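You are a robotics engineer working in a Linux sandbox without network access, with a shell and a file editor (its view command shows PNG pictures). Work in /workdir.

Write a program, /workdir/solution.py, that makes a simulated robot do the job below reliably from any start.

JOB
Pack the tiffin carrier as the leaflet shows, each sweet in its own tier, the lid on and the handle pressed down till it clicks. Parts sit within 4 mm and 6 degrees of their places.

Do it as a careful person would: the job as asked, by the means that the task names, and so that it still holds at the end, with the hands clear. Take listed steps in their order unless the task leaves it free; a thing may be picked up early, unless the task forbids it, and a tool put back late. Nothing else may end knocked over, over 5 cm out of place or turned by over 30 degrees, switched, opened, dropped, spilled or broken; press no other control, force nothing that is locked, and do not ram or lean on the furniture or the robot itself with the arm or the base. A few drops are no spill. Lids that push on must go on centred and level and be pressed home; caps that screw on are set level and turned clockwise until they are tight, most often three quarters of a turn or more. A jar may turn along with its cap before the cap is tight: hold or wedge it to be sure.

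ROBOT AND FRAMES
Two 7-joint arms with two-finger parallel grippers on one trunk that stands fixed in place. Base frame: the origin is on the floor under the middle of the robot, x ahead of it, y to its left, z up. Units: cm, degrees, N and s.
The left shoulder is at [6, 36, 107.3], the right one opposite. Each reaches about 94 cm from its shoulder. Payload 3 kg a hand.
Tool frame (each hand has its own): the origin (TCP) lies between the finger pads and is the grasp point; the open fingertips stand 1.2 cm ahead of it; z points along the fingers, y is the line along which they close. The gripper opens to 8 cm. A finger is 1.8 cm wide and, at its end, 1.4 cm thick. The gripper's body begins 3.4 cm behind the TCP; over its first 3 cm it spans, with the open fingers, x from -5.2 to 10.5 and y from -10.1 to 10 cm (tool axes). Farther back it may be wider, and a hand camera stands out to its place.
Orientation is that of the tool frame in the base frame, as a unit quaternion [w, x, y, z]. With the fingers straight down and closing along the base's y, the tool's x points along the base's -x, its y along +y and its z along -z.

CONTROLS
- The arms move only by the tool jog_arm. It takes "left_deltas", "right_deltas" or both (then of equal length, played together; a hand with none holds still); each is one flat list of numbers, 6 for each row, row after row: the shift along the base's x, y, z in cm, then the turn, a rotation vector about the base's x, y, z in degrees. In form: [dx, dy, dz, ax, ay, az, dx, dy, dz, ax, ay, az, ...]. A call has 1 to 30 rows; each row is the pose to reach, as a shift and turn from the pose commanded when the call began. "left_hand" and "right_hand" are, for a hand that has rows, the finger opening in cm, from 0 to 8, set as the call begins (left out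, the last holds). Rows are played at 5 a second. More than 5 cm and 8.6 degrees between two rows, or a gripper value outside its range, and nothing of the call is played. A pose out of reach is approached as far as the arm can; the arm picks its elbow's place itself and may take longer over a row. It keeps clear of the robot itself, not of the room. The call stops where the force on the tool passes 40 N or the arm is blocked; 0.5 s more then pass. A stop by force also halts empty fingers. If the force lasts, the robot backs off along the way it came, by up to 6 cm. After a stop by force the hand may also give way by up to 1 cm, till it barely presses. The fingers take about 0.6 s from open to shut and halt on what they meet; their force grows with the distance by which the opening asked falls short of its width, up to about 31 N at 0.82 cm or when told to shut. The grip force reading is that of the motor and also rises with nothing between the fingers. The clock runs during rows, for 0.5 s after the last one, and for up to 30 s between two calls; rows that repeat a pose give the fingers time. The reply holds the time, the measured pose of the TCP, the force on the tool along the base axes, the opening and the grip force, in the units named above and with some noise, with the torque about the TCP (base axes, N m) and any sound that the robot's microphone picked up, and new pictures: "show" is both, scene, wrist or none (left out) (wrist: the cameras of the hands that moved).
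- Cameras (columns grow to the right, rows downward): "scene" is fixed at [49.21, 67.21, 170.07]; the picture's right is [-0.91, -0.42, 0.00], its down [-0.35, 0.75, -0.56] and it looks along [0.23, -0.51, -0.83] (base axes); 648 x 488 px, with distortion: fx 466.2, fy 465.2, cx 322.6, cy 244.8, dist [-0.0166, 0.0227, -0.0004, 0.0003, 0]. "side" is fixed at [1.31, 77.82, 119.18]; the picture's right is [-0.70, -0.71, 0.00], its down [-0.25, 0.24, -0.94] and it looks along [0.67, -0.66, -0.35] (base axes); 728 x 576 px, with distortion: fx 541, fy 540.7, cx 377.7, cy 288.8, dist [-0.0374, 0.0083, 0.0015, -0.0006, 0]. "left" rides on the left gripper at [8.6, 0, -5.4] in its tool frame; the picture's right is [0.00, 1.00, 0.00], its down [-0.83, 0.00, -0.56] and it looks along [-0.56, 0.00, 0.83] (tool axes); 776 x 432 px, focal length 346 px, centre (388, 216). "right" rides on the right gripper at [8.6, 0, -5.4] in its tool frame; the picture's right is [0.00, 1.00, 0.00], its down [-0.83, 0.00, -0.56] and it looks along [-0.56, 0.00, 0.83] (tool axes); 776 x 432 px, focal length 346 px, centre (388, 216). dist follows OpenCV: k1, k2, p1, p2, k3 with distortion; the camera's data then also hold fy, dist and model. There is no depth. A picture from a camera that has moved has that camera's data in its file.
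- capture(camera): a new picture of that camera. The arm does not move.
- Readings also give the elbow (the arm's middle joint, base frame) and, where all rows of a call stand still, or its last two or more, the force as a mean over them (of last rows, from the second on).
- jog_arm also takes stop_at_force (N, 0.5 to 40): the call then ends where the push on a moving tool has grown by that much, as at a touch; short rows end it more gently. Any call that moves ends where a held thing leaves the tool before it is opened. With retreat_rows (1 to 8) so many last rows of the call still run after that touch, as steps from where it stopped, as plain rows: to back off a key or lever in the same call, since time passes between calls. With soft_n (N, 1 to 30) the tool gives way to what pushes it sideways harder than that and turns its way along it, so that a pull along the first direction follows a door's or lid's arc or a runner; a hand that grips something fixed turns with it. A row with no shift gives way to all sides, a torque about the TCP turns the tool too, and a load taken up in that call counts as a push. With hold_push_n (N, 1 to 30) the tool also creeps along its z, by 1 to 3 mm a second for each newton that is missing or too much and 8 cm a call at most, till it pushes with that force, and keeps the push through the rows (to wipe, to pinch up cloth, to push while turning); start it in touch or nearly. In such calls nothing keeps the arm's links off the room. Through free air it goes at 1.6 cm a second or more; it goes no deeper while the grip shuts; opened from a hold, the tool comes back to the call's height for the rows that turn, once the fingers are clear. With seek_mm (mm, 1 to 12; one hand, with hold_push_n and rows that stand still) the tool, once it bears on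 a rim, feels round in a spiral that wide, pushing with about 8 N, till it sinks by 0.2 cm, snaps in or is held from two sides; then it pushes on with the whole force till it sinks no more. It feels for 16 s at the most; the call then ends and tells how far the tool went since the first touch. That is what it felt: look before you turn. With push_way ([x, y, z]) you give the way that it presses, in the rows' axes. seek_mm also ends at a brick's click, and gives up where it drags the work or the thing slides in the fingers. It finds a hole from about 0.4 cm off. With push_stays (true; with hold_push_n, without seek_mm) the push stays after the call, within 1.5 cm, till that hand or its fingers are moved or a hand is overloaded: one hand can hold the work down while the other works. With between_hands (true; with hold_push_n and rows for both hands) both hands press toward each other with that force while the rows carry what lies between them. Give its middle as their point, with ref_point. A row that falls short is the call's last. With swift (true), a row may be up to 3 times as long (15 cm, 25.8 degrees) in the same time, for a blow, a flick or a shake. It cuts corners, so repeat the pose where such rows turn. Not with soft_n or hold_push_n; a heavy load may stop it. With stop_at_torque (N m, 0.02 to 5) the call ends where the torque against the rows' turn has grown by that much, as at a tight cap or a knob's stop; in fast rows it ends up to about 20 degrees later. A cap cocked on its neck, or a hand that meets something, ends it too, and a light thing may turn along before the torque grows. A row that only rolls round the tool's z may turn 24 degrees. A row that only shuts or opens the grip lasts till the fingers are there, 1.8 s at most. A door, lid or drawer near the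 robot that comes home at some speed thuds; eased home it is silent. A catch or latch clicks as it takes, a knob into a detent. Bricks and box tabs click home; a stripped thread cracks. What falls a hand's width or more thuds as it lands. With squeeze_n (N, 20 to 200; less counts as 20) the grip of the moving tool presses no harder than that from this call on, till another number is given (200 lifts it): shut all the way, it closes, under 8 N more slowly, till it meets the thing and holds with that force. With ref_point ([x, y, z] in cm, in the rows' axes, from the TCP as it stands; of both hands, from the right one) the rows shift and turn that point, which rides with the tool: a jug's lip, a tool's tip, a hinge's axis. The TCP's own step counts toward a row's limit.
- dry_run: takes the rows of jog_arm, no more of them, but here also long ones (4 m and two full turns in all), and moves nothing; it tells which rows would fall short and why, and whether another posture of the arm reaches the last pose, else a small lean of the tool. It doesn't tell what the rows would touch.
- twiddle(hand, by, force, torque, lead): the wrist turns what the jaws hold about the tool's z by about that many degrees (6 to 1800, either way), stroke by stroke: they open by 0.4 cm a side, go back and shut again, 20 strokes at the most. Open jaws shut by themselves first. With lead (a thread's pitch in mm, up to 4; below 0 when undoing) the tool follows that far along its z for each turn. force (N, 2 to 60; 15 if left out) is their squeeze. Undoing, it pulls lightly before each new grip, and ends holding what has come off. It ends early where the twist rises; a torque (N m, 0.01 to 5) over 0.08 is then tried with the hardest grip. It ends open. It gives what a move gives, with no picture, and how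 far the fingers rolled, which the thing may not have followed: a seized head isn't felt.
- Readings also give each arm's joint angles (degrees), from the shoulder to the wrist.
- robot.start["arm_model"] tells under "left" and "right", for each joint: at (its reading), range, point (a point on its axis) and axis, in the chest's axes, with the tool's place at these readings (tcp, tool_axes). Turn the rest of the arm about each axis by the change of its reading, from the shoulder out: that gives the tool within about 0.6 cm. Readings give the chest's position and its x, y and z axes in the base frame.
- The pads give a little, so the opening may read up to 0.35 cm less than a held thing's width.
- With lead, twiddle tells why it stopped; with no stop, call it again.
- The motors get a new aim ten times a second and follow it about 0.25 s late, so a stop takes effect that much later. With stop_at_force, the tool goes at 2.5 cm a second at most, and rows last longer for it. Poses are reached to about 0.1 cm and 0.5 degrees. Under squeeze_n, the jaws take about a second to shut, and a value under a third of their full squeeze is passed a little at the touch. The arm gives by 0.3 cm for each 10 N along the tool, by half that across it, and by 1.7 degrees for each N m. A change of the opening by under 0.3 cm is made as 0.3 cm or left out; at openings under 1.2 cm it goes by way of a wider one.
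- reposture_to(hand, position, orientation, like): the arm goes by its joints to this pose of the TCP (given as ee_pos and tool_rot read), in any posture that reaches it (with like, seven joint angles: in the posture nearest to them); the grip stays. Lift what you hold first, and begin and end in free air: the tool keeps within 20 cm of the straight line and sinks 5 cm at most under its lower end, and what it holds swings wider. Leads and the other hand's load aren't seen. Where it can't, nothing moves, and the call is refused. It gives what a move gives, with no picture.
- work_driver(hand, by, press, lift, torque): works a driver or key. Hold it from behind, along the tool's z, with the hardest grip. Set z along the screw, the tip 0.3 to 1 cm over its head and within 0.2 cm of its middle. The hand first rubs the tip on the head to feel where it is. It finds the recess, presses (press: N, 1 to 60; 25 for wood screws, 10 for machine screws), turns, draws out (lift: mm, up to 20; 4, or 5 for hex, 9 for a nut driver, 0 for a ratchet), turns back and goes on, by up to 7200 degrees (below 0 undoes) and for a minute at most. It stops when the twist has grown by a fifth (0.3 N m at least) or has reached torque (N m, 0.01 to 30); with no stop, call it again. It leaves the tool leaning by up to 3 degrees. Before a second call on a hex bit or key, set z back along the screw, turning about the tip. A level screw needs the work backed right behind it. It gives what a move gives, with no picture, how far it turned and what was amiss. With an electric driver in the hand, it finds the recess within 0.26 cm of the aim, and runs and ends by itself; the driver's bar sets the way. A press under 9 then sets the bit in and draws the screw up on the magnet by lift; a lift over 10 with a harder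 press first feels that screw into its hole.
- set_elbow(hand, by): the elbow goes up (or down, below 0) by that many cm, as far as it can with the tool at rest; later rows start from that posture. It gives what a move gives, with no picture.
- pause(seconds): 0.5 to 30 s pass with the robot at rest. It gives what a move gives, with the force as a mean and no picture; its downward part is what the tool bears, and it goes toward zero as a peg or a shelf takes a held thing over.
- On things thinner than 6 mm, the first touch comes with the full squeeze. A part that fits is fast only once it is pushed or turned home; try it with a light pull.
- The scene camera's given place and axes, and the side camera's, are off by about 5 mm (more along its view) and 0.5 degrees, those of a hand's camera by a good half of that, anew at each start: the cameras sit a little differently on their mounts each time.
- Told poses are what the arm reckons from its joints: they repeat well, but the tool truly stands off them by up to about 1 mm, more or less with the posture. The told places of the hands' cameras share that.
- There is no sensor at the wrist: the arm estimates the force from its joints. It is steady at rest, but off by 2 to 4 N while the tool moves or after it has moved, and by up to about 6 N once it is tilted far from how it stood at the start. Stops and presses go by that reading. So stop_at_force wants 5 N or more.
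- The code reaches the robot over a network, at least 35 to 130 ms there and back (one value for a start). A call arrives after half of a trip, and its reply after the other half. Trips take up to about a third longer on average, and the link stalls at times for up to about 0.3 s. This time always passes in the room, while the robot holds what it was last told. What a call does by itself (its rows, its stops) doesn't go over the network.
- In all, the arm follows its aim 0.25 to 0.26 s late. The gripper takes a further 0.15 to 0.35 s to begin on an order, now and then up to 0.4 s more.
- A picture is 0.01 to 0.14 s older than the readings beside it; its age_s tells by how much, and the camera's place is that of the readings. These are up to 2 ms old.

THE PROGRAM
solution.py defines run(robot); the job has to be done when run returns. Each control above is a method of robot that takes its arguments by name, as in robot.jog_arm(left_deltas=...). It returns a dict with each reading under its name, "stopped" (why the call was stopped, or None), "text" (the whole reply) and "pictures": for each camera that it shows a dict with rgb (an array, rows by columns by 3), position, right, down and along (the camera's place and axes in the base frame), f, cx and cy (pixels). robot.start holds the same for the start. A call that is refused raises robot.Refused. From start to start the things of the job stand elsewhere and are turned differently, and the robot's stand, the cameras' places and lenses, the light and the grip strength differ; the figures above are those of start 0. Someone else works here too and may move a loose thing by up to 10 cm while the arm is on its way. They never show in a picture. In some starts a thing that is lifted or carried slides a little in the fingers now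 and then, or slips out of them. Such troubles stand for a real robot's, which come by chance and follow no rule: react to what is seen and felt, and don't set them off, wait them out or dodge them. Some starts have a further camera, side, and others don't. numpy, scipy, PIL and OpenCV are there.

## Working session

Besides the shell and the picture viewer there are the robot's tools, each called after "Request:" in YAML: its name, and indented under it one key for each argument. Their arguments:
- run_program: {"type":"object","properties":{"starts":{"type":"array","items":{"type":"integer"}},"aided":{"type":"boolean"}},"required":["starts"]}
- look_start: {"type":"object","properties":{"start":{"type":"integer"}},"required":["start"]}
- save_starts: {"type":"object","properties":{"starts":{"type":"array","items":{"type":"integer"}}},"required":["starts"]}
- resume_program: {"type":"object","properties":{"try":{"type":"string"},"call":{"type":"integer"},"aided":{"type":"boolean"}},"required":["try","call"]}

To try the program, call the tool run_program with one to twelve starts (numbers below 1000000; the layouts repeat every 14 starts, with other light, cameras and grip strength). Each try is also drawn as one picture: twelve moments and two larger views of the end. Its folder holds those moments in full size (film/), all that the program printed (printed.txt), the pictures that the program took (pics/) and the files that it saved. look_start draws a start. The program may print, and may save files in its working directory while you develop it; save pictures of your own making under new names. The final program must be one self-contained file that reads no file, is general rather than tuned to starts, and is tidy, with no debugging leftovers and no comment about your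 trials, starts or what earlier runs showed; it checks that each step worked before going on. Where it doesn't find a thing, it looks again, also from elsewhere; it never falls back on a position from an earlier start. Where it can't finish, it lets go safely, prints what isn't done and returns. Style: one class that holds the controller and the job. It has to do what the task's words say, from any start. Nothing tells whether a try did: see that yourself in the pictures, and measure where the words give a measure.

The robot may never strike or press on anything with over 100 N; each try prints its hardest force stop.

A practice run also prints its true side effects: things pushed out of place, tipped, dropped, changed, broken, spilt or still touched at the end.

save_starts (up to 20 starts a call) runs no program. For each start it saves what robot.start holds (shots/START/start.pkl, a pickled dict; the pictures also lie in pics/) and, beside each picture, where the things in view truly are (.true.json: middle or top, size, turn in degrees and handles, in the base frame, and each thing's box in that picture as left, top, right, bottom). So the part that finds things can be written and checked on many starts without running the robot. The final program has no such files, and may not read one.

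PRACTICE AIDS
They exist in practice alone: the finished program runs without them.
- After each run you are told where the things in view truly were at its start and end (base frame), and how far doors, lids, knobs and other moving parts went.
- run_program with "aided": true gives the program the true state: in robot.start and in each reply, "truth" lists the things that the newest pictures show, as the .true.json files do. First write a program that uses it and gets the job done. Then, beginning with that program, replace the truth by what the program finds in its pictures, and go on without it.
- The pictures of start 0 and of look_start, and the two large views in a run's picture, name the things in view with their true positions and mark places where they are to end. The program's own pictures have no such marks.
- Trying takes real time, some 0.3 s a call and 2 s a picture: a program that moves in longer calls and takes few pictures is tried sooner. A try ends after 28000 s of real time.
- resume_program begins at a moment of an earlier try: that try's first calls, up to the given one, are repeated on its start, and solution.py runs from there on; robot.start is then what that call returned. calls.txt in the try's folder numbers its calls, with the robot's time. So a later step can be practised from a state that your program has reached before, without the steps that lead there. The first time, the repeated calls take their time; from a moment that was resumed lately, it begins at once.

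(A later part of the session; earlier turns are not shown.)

View /tmp/a.png

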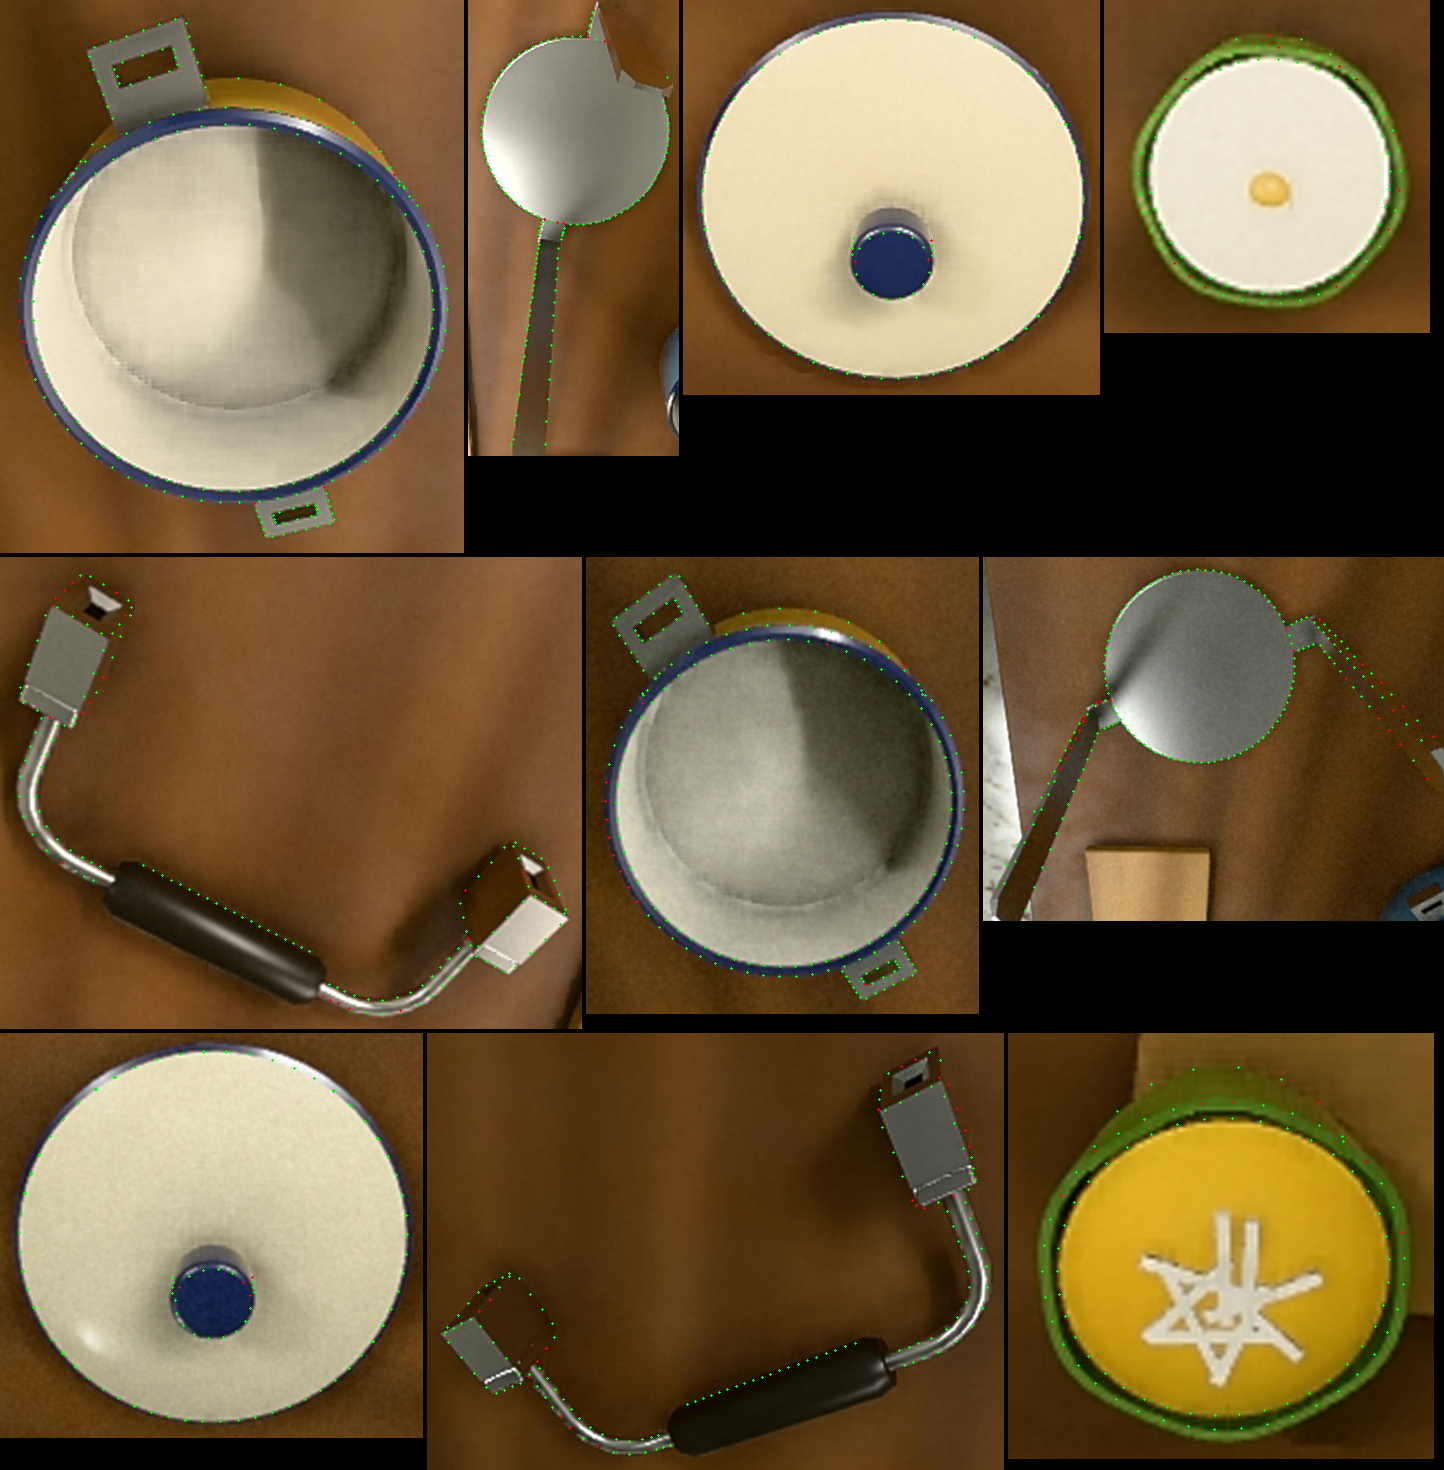

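```bash
cd /workdir; ls; ls dev runs; cat dev/base.py
```

```text
dev
pics
runs
shots
solution.py
start0
dev:
base.py
bundle.py
data.py
meas.py
mont.py
state.pkl
vis.py

runs:
002_start0
003_start0
004_start0
005_start0
006_start0
007_start0
008_start0
009_start14
009_start15
009_start16
009_start17
009_start18
009_start19
009_start22
009_start23
009_start24
009_start25
009_start26
009_start27
import numpy as np, cv2, pickle
from scipy.spatial.transform import Rotation as Rot
def quat2R(q): return Rot.from_quat([q[1],q[2],q[3],q[0]]).as_matrix()
def R2quat(R):
    x,y,z,w=Rot.from_matrix(R).as_quat(); return [float(w),float(x),float(y),float(z)]
def rv(v): return Rot.from_rotvec(np.radians(np.array(v,float))).as_matrix()
def unit(v): v=np.array(v,float); return v/np.linalg.norm(v)
DOWN=np.diag([-1.,1,-1])
CAMP=np.array([8.6,0,-5.4]); CAMR=np.array([[0,1,0],[-.8263,0,-.5632],[-.5632,0,.8263]]).T
def lookpose(eye,target,down):
    z=unit(np.array(target,float)-eye); x=unit(np.cross(down,z)); y=np.cross(z,x)
    R=np.array([x,y,z]).T@CAMR.T
    R=Rot.from_matrix(R).as_matrix()
    return np.array(eye,float)-R@CAMP,R
class Dev:
    def __init__(s,robot):
        s.r=robot; s.last=robot.start; s.cmd={h:(np.array(robot.start[h+'_ee_pos']),quat2R(robot.start[h+'_tool_rot'])) for h in('left','right')}
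    def pose(s,h): return np.array(s.last[h+'_ee_pos']),quat2R(s.last[h+'_tool_rot'])
    def move(s,h,p,R=None,step=4.5,ang=8,w=None,hold=1,**kw):
        p0,R0=s.cmd[h]; p=np.array(p,float); R=R0 if R is None else R
        v=np.degrees(Rot.from_matrix(R@R0.T).as_rotvec())
        n=max(1,int(np.ceil(max(np.linalg.norm(p-p0)/step,np.linalg.norm(v)/ang))))
        if n+hold>30:
            s.move(h,(p+p0)/2,rv(v/2)@R0,step,ang,w,0,**kw); return s.move(h,p,R,step,ang,w,hold,**kw)
        rows=[np.r_[(p-p0)*k/n,v*k/n] for k in list(range(1,n+1))+[n]*hold]
        a={h+'_deltas':[float(x) for x in np.ravel(rows)]}
        if w is not None: a[h+'_hand']=w
        s.last=s.r.jog_arm(**a,**kw)
        pm,Rm=s.pose(h)
        e=np.linalg.norm(pm-p); ea=np.degrees(Rot.from_matrix(Rm@R.T).magnitude())
        s.cmd[h]=(p,R) if (e<.3 and ea<1.5 and not s.last['stopped']) else (pm,Rm)
        if e>.3 or ea>1.5 or s.last['stopped'] or w is not None or kw: print(h[0],np.round(pm,2),'err %.2f %.1f'%(e,ea),s.last['stopped'],'F',s.last[h+'_contact_force'],'w',w,s.last[h+'_width'],s.last[h+'_gripper_force'],{k:v for k,v in s.last.items() if 'sound' in k})
        return s.last
    def snap(s,cam,name):
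        r=s.r.capture(camera=cam); p=r['pictures'][cam]
        pickle.dump(r,open(name+'.pkl','wb'))
        return p
    def true(s,name,cam='scene'):
        r=s.r.capture(camera=cam)
        for t in r['truth']:
            if name in t['name']: print('  T',t['name'],t['centre'],t['yaw'],t['tilt']); return t
    def look(s,h,eye,t,name,down=(1,0,.5)):
        s.move(h,*lookpose(np.array(eye,float),t,np.array(down,float))); s.snap(h,name)
```

```bash
cd /workdir; cat dev/vis.py; cat dev/data.py; cat dev/meas.py
```

```text
import numpy as np, cv2
from types import SimpleNamespace as NS
from scipy.spatial.transform import Rotation
X,Y,Z=np.eye(3)
def unit(v):
    v=np.asarray(v,float); return v/np.maximum(np.linalg.norm(v,axis=-1,keepdims=True),1e-9)
def pose(shift=(0,0,0),turn=(0,0,0)):
    T=np.eye(4); T[:3,:3]=Rotation.from_rotvec(np.array(turn,float),degrees=True).as_matrix(); T[:3,3]=shift; return T
def carry(T,p): return np.asarray(p,float)@T[:3,:3].T+T[:3,3]
inv=np.linalg.inv
def line(a,b,n,radius=0.):
    a,b=np.array(a,float),np.array(b,float); t=(np.arange(n)[:,None]+.5)/n
    rows=np.c_[a+t*(b-a),np.tile(unit(b-a),(n,1)),np.full(n,radius)]
    return np.r_[rows,rows*[1,1,1,-1,-1,-1,1]] if radius else rows
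def ring(r,z,n,radius=0.):
    a=(np.arange(n)+.5)*2*np.pi/n
    rows=np.c_[r*np.cos(a),r*np.sin(a),np.full(n,z),-np.sin(a),np.cos(a),np.zeros(n),np.full(n,radius)]
    return np.r_[rows,rows*[1,1,1,-1,-1,-1,1]] if radius else rows
def chain(c,n,radius=0.): return np.vstack([line(a,b,n,radius) for a,b in zip(c,c[1:])])
def rect(x0,x1,y,z,n): return chain([(x0,-y,z),(x1,-y,z),(x1,y,z),(x0,y,z),(x0,-y,z)],n)
def posts(x0,x1,y,z0,z1,n): return np.vstack([line((x,s*y,z0),(x,s*y,z1),n) for x in(x0,x1) for s in(1,-1)])
def both(rows): return np.r_[rows,rows*[-1,-1,1,-1,-1,1,1]]
def boxes2(c,h): return [(np.array(c)*[s,s,1],np.array(h)) for s in(1,-1)]
G=dict(rimR=5.35,rimZ=5.07,rimr=.2,wall=5.5,footZ=.45,lugX=7.25,lugY=1.1,lugZ=4.55,lugB=3.55,s0=6.37,s1=6.83,sy=.7,
 discR=5.15,discZ=.25,u0=6.45,u1=6.75,uy=.6,uz=16.9,ty=.65,
 lidR=5.38,lidZ=.55,lidr=.16,kR=1.05,kZ=3.45,k0=2.0,
 cupR=2.38,cupZ=2.75,cupr=.11,cupB=1.9,
 gZ=6.6,gr=.85,gx=3.5,rr=.3,sx0=5.95,sx1=7.25,sY=1.45,sZ=2.4,lx=6.6,bend=1.8)
def shapes(G):
    g=NS(**G); S={}
    S['tier']=NS(edges=np.r_[ring(g.rimR,g.rimZ,60,g.rimr),ring(g.wall,g.footZ,30),line((0,0,1),(0,0,4.5),5,g.wall),
        both(np.r_[chain([(5.7,-g.lugY,g.lugZ),(g.lugX,-g.lugY,g.lugZ),(g.lugX,g.lugY,g.lugZ),(5.7,g.lugY,g.lugZ)],6),rect(g.s0,g.s1,g.sy,g.lugZ,3)])],
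        boxes=boxes2((6.4,0,4.05),(.8,1.05,.45)),cans=[(5.35,.1,5.1,.3)])
    S['frame']=NS(edges=np.r_[ring(g.discR,g.discZ,80),both(np.r_[posts(g.u0,g.u1,g.uy,.6,g.uz,14),line((5.3,g.ty,g.discZ),(6.4,g.ty,g.discZ),4),line((5.3,-g.ty,g.discZ),(6.4,-g.ty,g.discZ),4)])],
        boxes=boxes2((6.6,0,8.6),(.12,.57,8.6)),cans=[])
    S['lid']=NS(edges=np.r_[ring(g.lidR,g.lidZ,60,g.lidr),ring(g.kR-.1,g.kZ,16),line((0,0,g.k0),(0,0,3.3),4,g.kR)],boxes=[],cans=[(5.2,0,.6,.6),(.9,1,3.3,3.3)])
    S['cup']=NS(edges=np.r_[ring(g.cupR,g.cupZ,40,g.cupr),ring(g.cupB,0.05,20)],boxes=[],cans=[(2.2,1.5,2.6,2.6),(1.8,0,1.5,.1)])
    b=g.bend; arc=[(g.lx-b+b*np.cos(a),0,g.gZ-b+b*np.sin(a)) for a in np.linspace(0,np.pi/2,7)]
    S['handle']=NS(edges=np.r_[line((-3,0,g.gZ),(3,0,g.gZ),20,g.gr),both(np.r_[rect(g.sx0,g.sx1,g.sY,g.sZ,4),rect(g.sx0,g.sx1,g.sY,0,4),posts(g.sx0,g.sx1,g.sY,0,g.sZ,4),
        line((g.lx,0,g.sZ+.2),arc[0],5,g.rr),chain(arc,1,g.rr),line(arc[-1],(3.8,0,g.gZ),3,g.rr)])],
        boxes=boxes2((6.6,0,1.2),(.6,1.38,1.15))+[(np.array((0,0,6.6)),np.array((3.5,.6,.6)))],cans=[])
    return S
def fingers(w): return boxes2((0,w/2+.65,.15),(1.0,.8,1.15))+boxes2((0,w/2+1.6,-2.4),(1.15,1.15,1.5))
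MOUNT=pose([8.6,0,-5.4])@pose(turn=[0,-34.2,0])@pose(turn=[0,0,90])
def mkview(r,h,fix=np.eye(4)):
    p=r['pictures'][h]; cam=np.eye(4); cam[:3,:3]=Rotation.from_matrix(np.c_[p['right'],p['down'],p['along']]).as_matrix(); cam[:3,3]=p['position']
    tool=cam@inv(MOUNT)
    im=p['rgb'].astype(np.float32); im/=np.median(im[...,1])+25
    sm=cv2.GaussianBlur(im,(0,0),.7); gx=cv2.Sobel(sm,cv2.CV_32F,1,0,scale=1/8); gy=cv2.Sobel(sm,cv2.CV_32F,0,1,scale=1/8)
    t=np.dstack([(gx*gx).sum(2),(gx*gy).sum(2),(gy*gy).sum(2)])
    return NS(cam=cam@fix,cam0=cam,tool=tool,f=p['f'],c=np.array([p['cx'],p['cy']])-.5,tensor=t,rgb=p['rgb'],hand=h,width={'narrow':2,'far':5}.get(r.get('tag'),8),size=np.array(im.shape[1::-1]))
def project(v,P):
    q=(P-v.cam[:3,3])@v.cam[:3,:3]; return v.c+v.f*q[...,:2]/np.maximum(q[...,2:],.5)
def hidden(shape,T,P,eye):
    Ti=inv(T); p=carry(Ti,P); d=carry(Ti,eye)-p; out=np.zeros(len(p),bool); d=np.where(abs(d)<1e-9,1e-9,d)
    for c,h in shape.boxes:
        a,b=(c-h-p)/d,(c+h-p)/d; lo=np.minimum(a,b).max(1); hi=np.maximum(a,b).min(1); out|=(lo<hi)&(hi>0)&(lo<1)
    for r,z0,z1,zd in shape.cans:
        A=(d[:,:2]**2).sum(1); B=(p*d)[:,:2].sum(1); D=B*B-A*((p[:,:2]**2).sum(1)-r*r)
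        for s in(1,-1):
            t=(-B+s*np.sqrt(abs(D)))/A; z=p[:,2]+t*d[:,2]; out|=(D>0)&(t>0)&(t<1)&(z>z0)&(z<z1)
        t=(zd-p[:,2])/d[:,2]; out|=(t>0)&(t<1)&(np.linalg.norm((p+t[:,None]*d)[:,:2],axis=1)<r)
    return out
def contour(shape,T,eye):
    e=shape.edges; P=carry(T,e[:,:3]); t=e[:,3:6]@T[:3,:3].T; r=e[:,6:]
    w=eye-P; w-=t*(w*t).sum(1,keepdims=True); s=np.minimum(r/np.maximum(np.linalg.norm(w,axis=1,keepdims=True),1e-6),1); w=unit(w)
    return P+r*(np.cross(t,w)*np.sqrt(1-s*s)+w*s),t
def outline(v,shape,T,others=()):
    eye=v.cam[:3,3]; P,t=contour(shape,T,eye); uv=project(v,P); d=project(v,P+.05*t)-uv
    ok=((uv>3)&(uv<v.size-4)).all(1)&((P-eye)@v.cam[:3,2]>2)&(abs((unit(eye-P)*t).sum(1))<.97)
    Q=P+.08*unit(eye-P)
    for s,U in [(shape,T),(NS(boxes=fingers(v.width),cans=[]),v.tool),*others]: ok&=~hidden(s,U,Q,eye)
    return P[ok],uv[ok],unit(d[ok])[:,::-1]*[1,-1],np.flatnonzero(ok)
def strength(img,uv,n):
    s=cv2.remap(img,uv.astype(np.float32),None,cv2.INTER_LINEAR)
    a,b=n[:,:1],n[:,1:]
    across=s[...,0]*a*a+2*s[...,1]*a*b+s[...,2]*b*b
    return across,s[...,0]+s[...,2]-across
def jac(v,P,B):
    uv=project(v,P); J=[(project(v,carry(B@pose(d[:3],d[3:])@inv(B),P))-uv)/.02 for d in np.eye(6)*.02]
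    return np.stack(J,-1)
def peaks(v,uv,n,reach):
    o=np.arange(-reach-1,reach+1.01,.5); a,b=strength(v.tensor,uv[:,None]+o[:,None]*n[:,None],n)
    m=np.sqrt(np.maximum(a,0)); good=(m[:,1:-1]>=m[:,:-2])&(m[:,1:-1]>m[:,2:])&(a>2.5*b)[:,1:-1]&(m[:,1:-1]>.025)
    val=good*np.sqrt(m[:,1:-1])*np.exp(-.5*(o[1:-1]/reach*1.3)**2); k=val.argmax(1)+1; i=np.arange(len(k))
    lo,hi=np.maximum(k-2,0),np.minimum(k+2,len(o)-1); l,c,r=m[i,lo],m[i,k],m[i,hi]
    w=np.clip(m[i[:,None],np.clip(k[:,None]+np.arange(-2,3),0,len(o)-1)]-.6*c[:,None],0,None)
    off=o[k]+(w@np.arange(-2,3)*.5)/np.maximum(w.sum(1),1e-9)
    return off,(val.max(1)>0)*c/(c+.05)
def levels(v,blur):
    if not hasattr(v,'lv'): v.lv={}
    if blur not in v.lv:
        e=v.tensor[...,0]+v.tensor[...,2]; t=v.tensor/(e+.004)[...,None]
        v.lv[blur]=cv2.GaussianBlur(t,(0,0),blur) if blur else t
    return v.lv[blur]
def fit(shape,T,views,sigma,others=(),basis=None,search=True,rng=np.random.default_rng(0)):
    B=T if basis is None else basis; sigma=np.array(sigma,float); x=np.zeros(6)
    at=lambda x:B@pose(x[:3],x[3:])@inv(B)@T
    spread=sigma.copy()
    for it in range(6 if search else 0):
        D=rng.normal(size=(500,6))*spread; D[0]=0; score=np.zeros(len(D)); count=0
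        for v in views:
            P,uv,n,_=outline(v,shape,at(x),others)
            if len(P)<5: continue
            J=jac(v,P,B); px=np.sqrt(((np.einsum('ni,nij->nj',n,J)*spread)**2).sum(1).mean())
            blur=min((0,1.5,3,6),key=lambda b:abs(b-px/4))
            a,b=strength(levels(v,blur),uv[:,None]+(J@D.T).transpose(0,2,1),n)
            score+=(a-.7*b).sum(0)*max(1,blur/1.5); count+=len(P)
        score=score/max(count,1)-.004*(((x+D)/sigma)**2).sum(1)
        top=np.argsort(-score)[:12]; x=x+D[top[0]]; spread=np.clip(np.sqrt(((D[top]-D[top[0]])**2).mean(0)),spread*.35,spread*.8)
    for reach in (4,3,2,2):
        H=np.diag(sigma**-2.); g=-H@x; obs=[]; seen=hit=0
        for v in views:
            P,uv,n,idx=outline(v,shape,at(x),others)
            if len(P)<5: continue
            J=np.einsum('ni,nij->nj',n,jac(v,P,B)); off,w=peaks(v,uv,n,reach)
            seen+=len(P); hit+=((w>0)&(abs(off)<1.5)).sum(); obs.append((v,idx,uv+off[:,None]*n,n,w))
            w=w/(1+(off/(reach*.35))**2)*.3
            H=H+J.T@(J*w[:,None]); g=g+J.T@(w*off)
        x=x+np.linalg.solve(H,g)
    return NS(T=at(x),x=x,seen=seen,support=hit/max(seen,1),obs=obs,sd=np.sqrt(np.diag(inv(H))))
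def draw(v,items,sc=2,crop=True):
    im=cv2.resize(v.rgb,None,fx=sc,fy=sc,interpolation=cv2.INTER_CUBIC); U=[]
    for k,(s,T) in enumerate(items):
        P,uv,n,_=outline(v,s,T,items[:k]+items[k+1:]); U.append(uv)
        off,w=peaks(v,uv,n,2) if len(P) else ([],[])
        for p,o,ww in zip(uv,off,w): cv2.circle(im,tuple(np.round((p+.5)*sc-.5).astype(int)),1,(0,255,0) if ww>0 and abs(o)<1.5 else (255,0,0),-1)
    if crop and len(U[0]):
        lo=np.maximum(U[0].min(0)-8,0)*sc; hi=(U[0].max(0)+8)*sc; im=im[int(lo[1]):int(hi[1]),int(lo[0]):int(hi[0])]
    return im
import pickle,glob,numpy as np
from scipy.spatial.transform import Rotation as Rot
SHORT={'tiffin frame':'frame','green tiffin tier':'green tier','yellow tiffin tier':'yellow tier','blue tiffin tier':'blue tier','tiffin lid':'lid','tiffin handle':'handle','sweets board':'board'}
def truepose(t):
    R=Rot.from_euler('z',t['yaw'],degrees=True).as_matrix(); c=np.array(t['centre'],float)
    if 'handle' in t['name'] and t['tilt']>45: R=R@Rot.from_euler('x',t['tilt'],degrees=True).as_matrix()
    T=np.eye(4); T[:3,:3]=R; T[:3,3]=c-R[:,2]*t['size'][2]/2; return T
def load(d):
    T={SHORT.get(k,k):v for k,v in pickle.load(open(d+'/truth.pkl','rb')).items()}
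    return T,[pickle.load(open(f,'rb')) for f in sorted(glob.glob(d+'/v*.pkl'))]
DIRS=sorted(glob.glob('/workdir/runs/009_start*'))
import pickle,numpy as np,cv2
def L(f): 
    r=pickle.load(open(f,'rb')); p=list(r['pictures'].values())[0]; p['r']=r; return p
def proj(p,X):
    d=np.asarray(X,float)-p['position']; z=d@p['along']
    return np.stack([p['cx']+p['f']*(d@p['right'])/z,p['cy']+p['f']*(d@p['down'])/z],-1)
def ortho(p,o,ex,ey,xr,yr,s=60,gain=1,grid=1):
    xs=np.arange(xr[0],xr[1],1/s); ys=np.arange(yr[1],yr[0],-1/s)
    X=np.array(o,float)+xs[None,:,None]*np.array(ex,float)+ys[:,None,None]*np.array(ey,float)
    uv=(proj(p,X)-.5).astype(np.float32)
    im=cv2.remap(p['rgb'],uv[...,0],uv[...,1],cv2.INTER_CUBIC)
    im=np.clip(255*(im/255.*gain)**.7,0,255).astype(np.uint8)
    ov=im.copy()
    for x in np.arange(np.ceil(xr[0]/grid)*grid,xr[1],grid):
        c=int(round((x-xr[0])*s)); cv2.line(ov,(c,0),(c,im.shape[0]),(0,255,255),1); cv2.putText(im,'%g'%x,(c+2,12),0,.4,(255,255,0))
    for y in np.arange(np.ceil(yr[0]/grid)*grid,yr[1],grid):
        c=int(round((yr[1]-y)*s)); cv2.line(ov,(0,c),(im.shape[1],c),(0,255,255),1); cv2.putText(im,'%g'%y,(2,c-2),0,.4,(255,255,0))
    return cv2.addWeighted(im,.75,ov,.25,0)
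def tile(ims,out,W=1500):
    x=y=h=0; pos=[]
    for i in ims:
        if x+i.shape[1]>W: x=0;y+=h+4;h=0
        pos.append((x,y)); x+=i.shape[1]+4; h=max(h,i.shape[0])
    M=np.zeros((y+h,max(p[0]+i.shape[1] for p,i in zip(pos,ims)),3),np.uint8)
    for (x,y),i in zip(pos,ims): M[y:y+i.shape[0],x:x+i.shape[1]]=i
    cv2.imwrite(out,M[...,::-1])
```

```bash
cd /workdir; cat dev/bundle.py; cat dev/mont.py; cat solution.py
```

```text
import sys; sys.path.insert(0,'/workdir/dev')
from data import *; from vis import *; from meas import tile
import time
def kind(n): return 'tier' if 'tier' in n else 'cup' if n in('palm cake','coconut custard') else n
def collect(d,S,fix=None,poses=None):
    T,V=load(d); P=poses or {n:truepose(t) for n,t in T.items() if kind(n) in S and not(kind(n)=='cup' and t['tilt']>2)}
    obs=[]; views=[]
    for r in V[:-2]:
        v=mkview(r,r['hand'],fix[r['hand']] if fix else np.eye(4)); views.append(v)
        for n,U in P.items():
            if np.linalg.norm(U[:3,3]-v.cam[:3,3])>45: continue
            oth=[(S[kind(m)],W) for m,W in P.items() if m!=n]
            if len(outline(v,S[kind(n)],U,oth)[0])<.35*len(S[kind(n)].edges): continue
            f=fit(S[kind(n)],U,[v],[.3,.3,.3,.3,.3,1] if not fix else [.05,.05,.05,.1,.1,.3],oth,search=not fix)
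            if f.support>.4: obs+=[(n,)+o for o in f.obs]
    return T,P,obs,views
def solve(P,P0,obs,G,free):
    from scipy.optimize import least_squares
    names=list(P)
    def unpack(x):
        fix={h:pose(x[i*6:i*6+3],x[i*6+3:i*6+6]) for i,h in enumerate(('left','right'))}
        return fix,{n:pose([*x[12+3*i:14+3*i],0])@P0[n]@inv(pose(turn=[0,0,0]))  @ (inv(P0[n])@pose(P0[n][:3,3],[0,0,x[14+3*i]])@pose(-P0[n][:3,3])@P0[n]) for i,n in enumerate(names)}
    def res(x,S):
        fix,Q=unpack(x); out=[x[:12]/np.tile([.5,.5,.5,.5,.5,.5],2),x[12:]/np.tile([.02,.02,.2],len(names))]
        for n,v,idx,uv,nn,w in obs:
            u=NS(cam=v.cam0@fix[v.hand],f=v.f,c=v.c); p,_=contour(S[kind(n)],Q[n],u.cam[:3,3])
            out.append(((project(u,p[idx])-uv)*nn).sum(1)*np.sqrt(w))
        return np.concatenate(out)
    S=shapes(G); x=np.zeros(12+3*len(names))
    for it in range(4):
        r=res(x,S); J=np.array([(res(x+e*1e-3,S)-r)/1e-3 for e in np.eye(len(x))]).T
        w=1/(1+(r/(3,1.5,1,1)[it])**2); w[:len(x)]=1
        x-=np.linalg.solve(J.T@(J*w[:,None]),J.T@(w*r))
    r=res(x,S); Jg=np.array([(res(x,shapes({**G,k:G[k]+1e-3}))-r)/1e-3 for k in free]).T
    A=J.T@(J*w[:,None]); Bm=J.T@(Jg*w[:,None]); H=Jg.T@(Jg*w[:,None])-Bm.T@np.linalg.solve(A,Bm); g=Jg.T@(w*r)-Bm.T@np.linalg.solve(A,J.T@(w*r))
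    return x,*unpack(x),H,g,np.median(abs(r[r!=0]))
if __name__=='__main__':
    free=[k for k in G if k not in('uz','k0','gx')]; state={}
    for rnd in range(4):
        H=np.eye(len(free))*100; g=np.zeros(len(free)); S=shapes(G)
        for d in DIRS:
            fix,Q=state.get(d,(None,None))
            T,P,obs,views=collect(d,S,fix,Q)
            x,fix,Q,h,gg,m=solve(P,{n:truepose(T[n]) for n in P},obs,G,free); H+=h; g+=gg; state[d]=(fix,Q)
            if rnd==3: print(d[-2:],len(obs),np.round(x[:12],2),'%.2f'%m,flush=True)
        for k,dx in zip(free,-np.linalg.solve(H,g)): G[k]=round(G[k]+dx,3)
    print({k:float(v) for k,v in G.items()})
    pickle.dump((G,state),open('/workdir/dev/state.pkl','wb'))
import sys,pickle,numpy as np
from PIL import Image
def load(f):
    if f.endswith('.pkl'):
        r=pickle.load(open(f,'rb')); return Image.fromarray(list(r['pictures'].values())[0]['rgb'])
    return Image.open(f).convert('RGB')
if __name__=='__main__':
    out,cols,sc,rot=sys.argv[1],int(sys.argv[2]),float(sys.argv[3]),int(sys.argv[4])
    ims=[load(f) for f in sys.argv[5:]]
    ims=[i.rotate(rot).resize((int(i.width*sc),int(i.height*sc)),Image.LANCZOS) for i in ims]
    w=max(i.width for i in ims);h=max(i.height for i in ims)
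    M=Image.new('RGB',(cols*w,-(-len(ims)//cols)*h))
    for i,im in enumerate(ims): M.paste(im,((i%cols)*w,(i//cols)*h))
    M.save(out)
import numpy as np, cv2, pickle
from scipy.spatial.transform import Rotation as Rot
def quat2R(q): return Rot.from_quat([q[1],q[2],q[3],q[0]]).as_matrix()
def R2quat(R):
    x,y,z,w=Rot.from_matrix(R).as_quat(); return [float(w),float(x),float(y),float(z)]
def rv(v): return Rot.from_rotvec(np.radians(np.array(v,float))).as_matrix()
def unit(v): v=np.array(v,float); return v/np.linalg.norm(v)
DOWN=np.diag([-1.,1,-1])
CAMP=np.array([8.6,0,-5.4]); CAMR=np.array([[0,1,0],[-.8263,0,-.5632],[-.5632,0,.8263]]).T
def lookpose(eye,target,down):
    z=unit(np.array(target,float)-eye); x=unit(np.cross(down,z)); y=np.cross(z,x)
    R=np.array([x,y,z]).T@CAMR.T
    R=Rot.from_matrix(R).as_matrix()
    return np.array(eye,float)-R@CAMP,R
class Dev:
    def __init__(s,robot):
        s.r=robot; s.last=robot.start; s.cmd={h:(np.array(robot.start[h+'_ee_pos']),quat2R(robot.start[h+'_tool_rot'])) for h in('left','right')}
    def pose(s,h): return np.array(s.last[h+'_ee_pos']),quat2R(s.last[h+'_tool_rot'])
    def move(s,h,p,R=None,step=4.5,ang=8,w=None,hold=1,**kw):
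        p0,R0=s.cmd[h]; p=np.array(p,float); R=R0 if R is None else R
        v=np.degrees(Rot.from_matrix(R@R0.T).as_rotvec())
        n=max(1,int(np.ceil(max(np.linalg.norm(p-p0)/step,np.linalg.norm(v)/ang))))
        if n+hold>30:
            s.move(h,(p+p0)/2,rv(v/2)@R0,step,ang,w,0,**kw); return s.move(h,p,R,step,ang,w,hold,**kw)
        rows=[np.r_[(p-p0)*k/n,v*k/n] for k in list(range(1,n+1))+[n]*hold]
        a={h+'_deltas':[float(x) for x in np.ravel(rows)]}
        if w is not None: a[h+'_hand']=w
        s.last=s.r.jog_arm(**a,**kw)
        pm,Rm=s.pose(h)
        e=np.linalg.norm(pm-p); ea=np.degrees(Rot.from_matrix(Rm@R.T).magnitude())
        s.cmd[h]=(p,R) if (e<.3 and ea<1.5 and not s.last['stopped']) else (pm,Rm)
        if e>.3 or ea>1.5 or s.last['stopped'] or w is not None or kw: print(h[0],np.round(pm,2),'err %.2f %.1f'%(e,ea),s.last['stopped'],'F',s.last[h+'_contact_force'],'w',w,s.last[h+'_width'],s.last[h+'_gripper_force'],{k:v for k,v in s.last.items() if 'sound' in k})
        return s.last
    def snap(s,cam,name):
        r=s.r.capture(camera=cam); p=r['pictures'][cam]
        pickle.dump(r,open(name+'.pkl','wb'))
        return p
    def true(s,name,cam='scene'):
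        r=s.r.capture(camera=cam)
        for t in r['truth']:
            if name in t['name']: print('  T',t['name'],t['centre'],t['yaw'],t['tilt']); return t
    def look(s,h,eye,t,name,down=(1,0,.5)):
        s.move(h,*lookpose(np.array(eye,float),t,np.array(down,float))); s.snap(h,name)
def run(robot):
    d=Dev(robot); T={}; n=[0]
    S={'left':np.array([6,36,107.3]),'right':np.array([6,-36,107.3])}
    Y=lambda a: rv([0,0,a])@DOWN
    park={'left':[56,32,110],'right':[56,-16,110]}
    def snap(h,tag):
        r=robot.capture(camera=h); n[0]+=1
        for t in r['truth']: T[t['name']]=t
        r['hand']=h; r['tag']=tag
        pickle.dump(r,open('v%02d_%s_%s.pkl'%(n[0],h,tag),'wb'))
    for t in robot.start['truth']: T[t['name']]=t
    def margin(h,p,R):
        W=p-20.7*R[:,2]; v=S[h]-W; v-=R[:,2]*(v@R[:,2]); return 71.9-np.linalg.norm(W+8.8*unit(v)-S[h])
    for h in ('left','right'): d.move(h,park[h],DOWN)
    for h in ('left','right'): snap(h,'survey')
    d.move('left',[56,48,108],DOWN); snap('left','survey2'); d.move('right',[56,2,108],DOWN); snap('right','survey2'); d.move('right',[50,-36,110],DOWN)
    def view(h,name,yaw,height):
        c=np.array(T[name]['centre']); b=np.degrees(np.arctan2(*(c-S[h])[1::-1])); ax=np.array([np.sin(np.radians(b)),-np.cos(np.radians(b)),0])
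        for lean in range(0,50,5):
            R=rv(ax*lean)@Y(b+yaw); p=np.array([c[0],c[1],74])-height*R[:,2]
            if margin(h,p,R)>1.5: break
        F=np.array(T['tiffin frame']['centre'])
        if np.linalg.norm(p[:2]-F[:2])<26: p[2]=max(p[2],95+lean/8)
        d.move(h,[*d.cmd[h][0][:2],max(101,d.cmd[h][0][2])]) if d.cmd[h][0][2]<95 and 0 else None
        if d.cmd[h][0][2]<97: d.move(h,d.cmd[h][0]+[-4,0,0]+np.array([0,0,100-d.cmd[h][0][2]]))
        if p[2]<97: d.move(h,[p[0]-4,p[1],100],R)
        d.move(h,p,R,hold=2); snap(h,name.replace(' ','-'))
    def dist(h,name): return np.linalg.norm((np.array(T[name]['centre'])-S[h])[:2])
    for y in (0,80,0,-80,-160)[1:]: view('left','yellow tiffin tier',y,16)
    view('left','tiffin frame',-60,22); view('left','tiffin frame',20,22); view('left','green tiffin tier',0,16); view('left','tiffin lid',0,14)
    sweets=['palm cake','cotton cake','coconut custard']
    for s in sweets:
        if dist('left',s)<dist('right',s): view('left',s,0,13)
    d.move('left',d.cmd['left'][0]*[1,1,0]+[-4,0,103]); d.move('left',[50,40,110],DOWN)
    for y in (-60,60): view('right','blue tiffin tier',y,16)
    for y in (90,0): view('right','tiffin handle',y,14)
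    for s in sweets:
        if dist('left',s)>=dist('right',s): view('right',s,0,13)
    d.move('right',d.cmd['right'][0]*[1,1,0]+[-4,0,103]); d.move('right',park['right'],DOWN,w=2); snap('right','narrow')
    d.move('right',[78,-22,110],rv([0,-25,0])@DOWN,w=5); snap('right','far')
    pickle.dump(T,open('truth.pkl','wb'))
```

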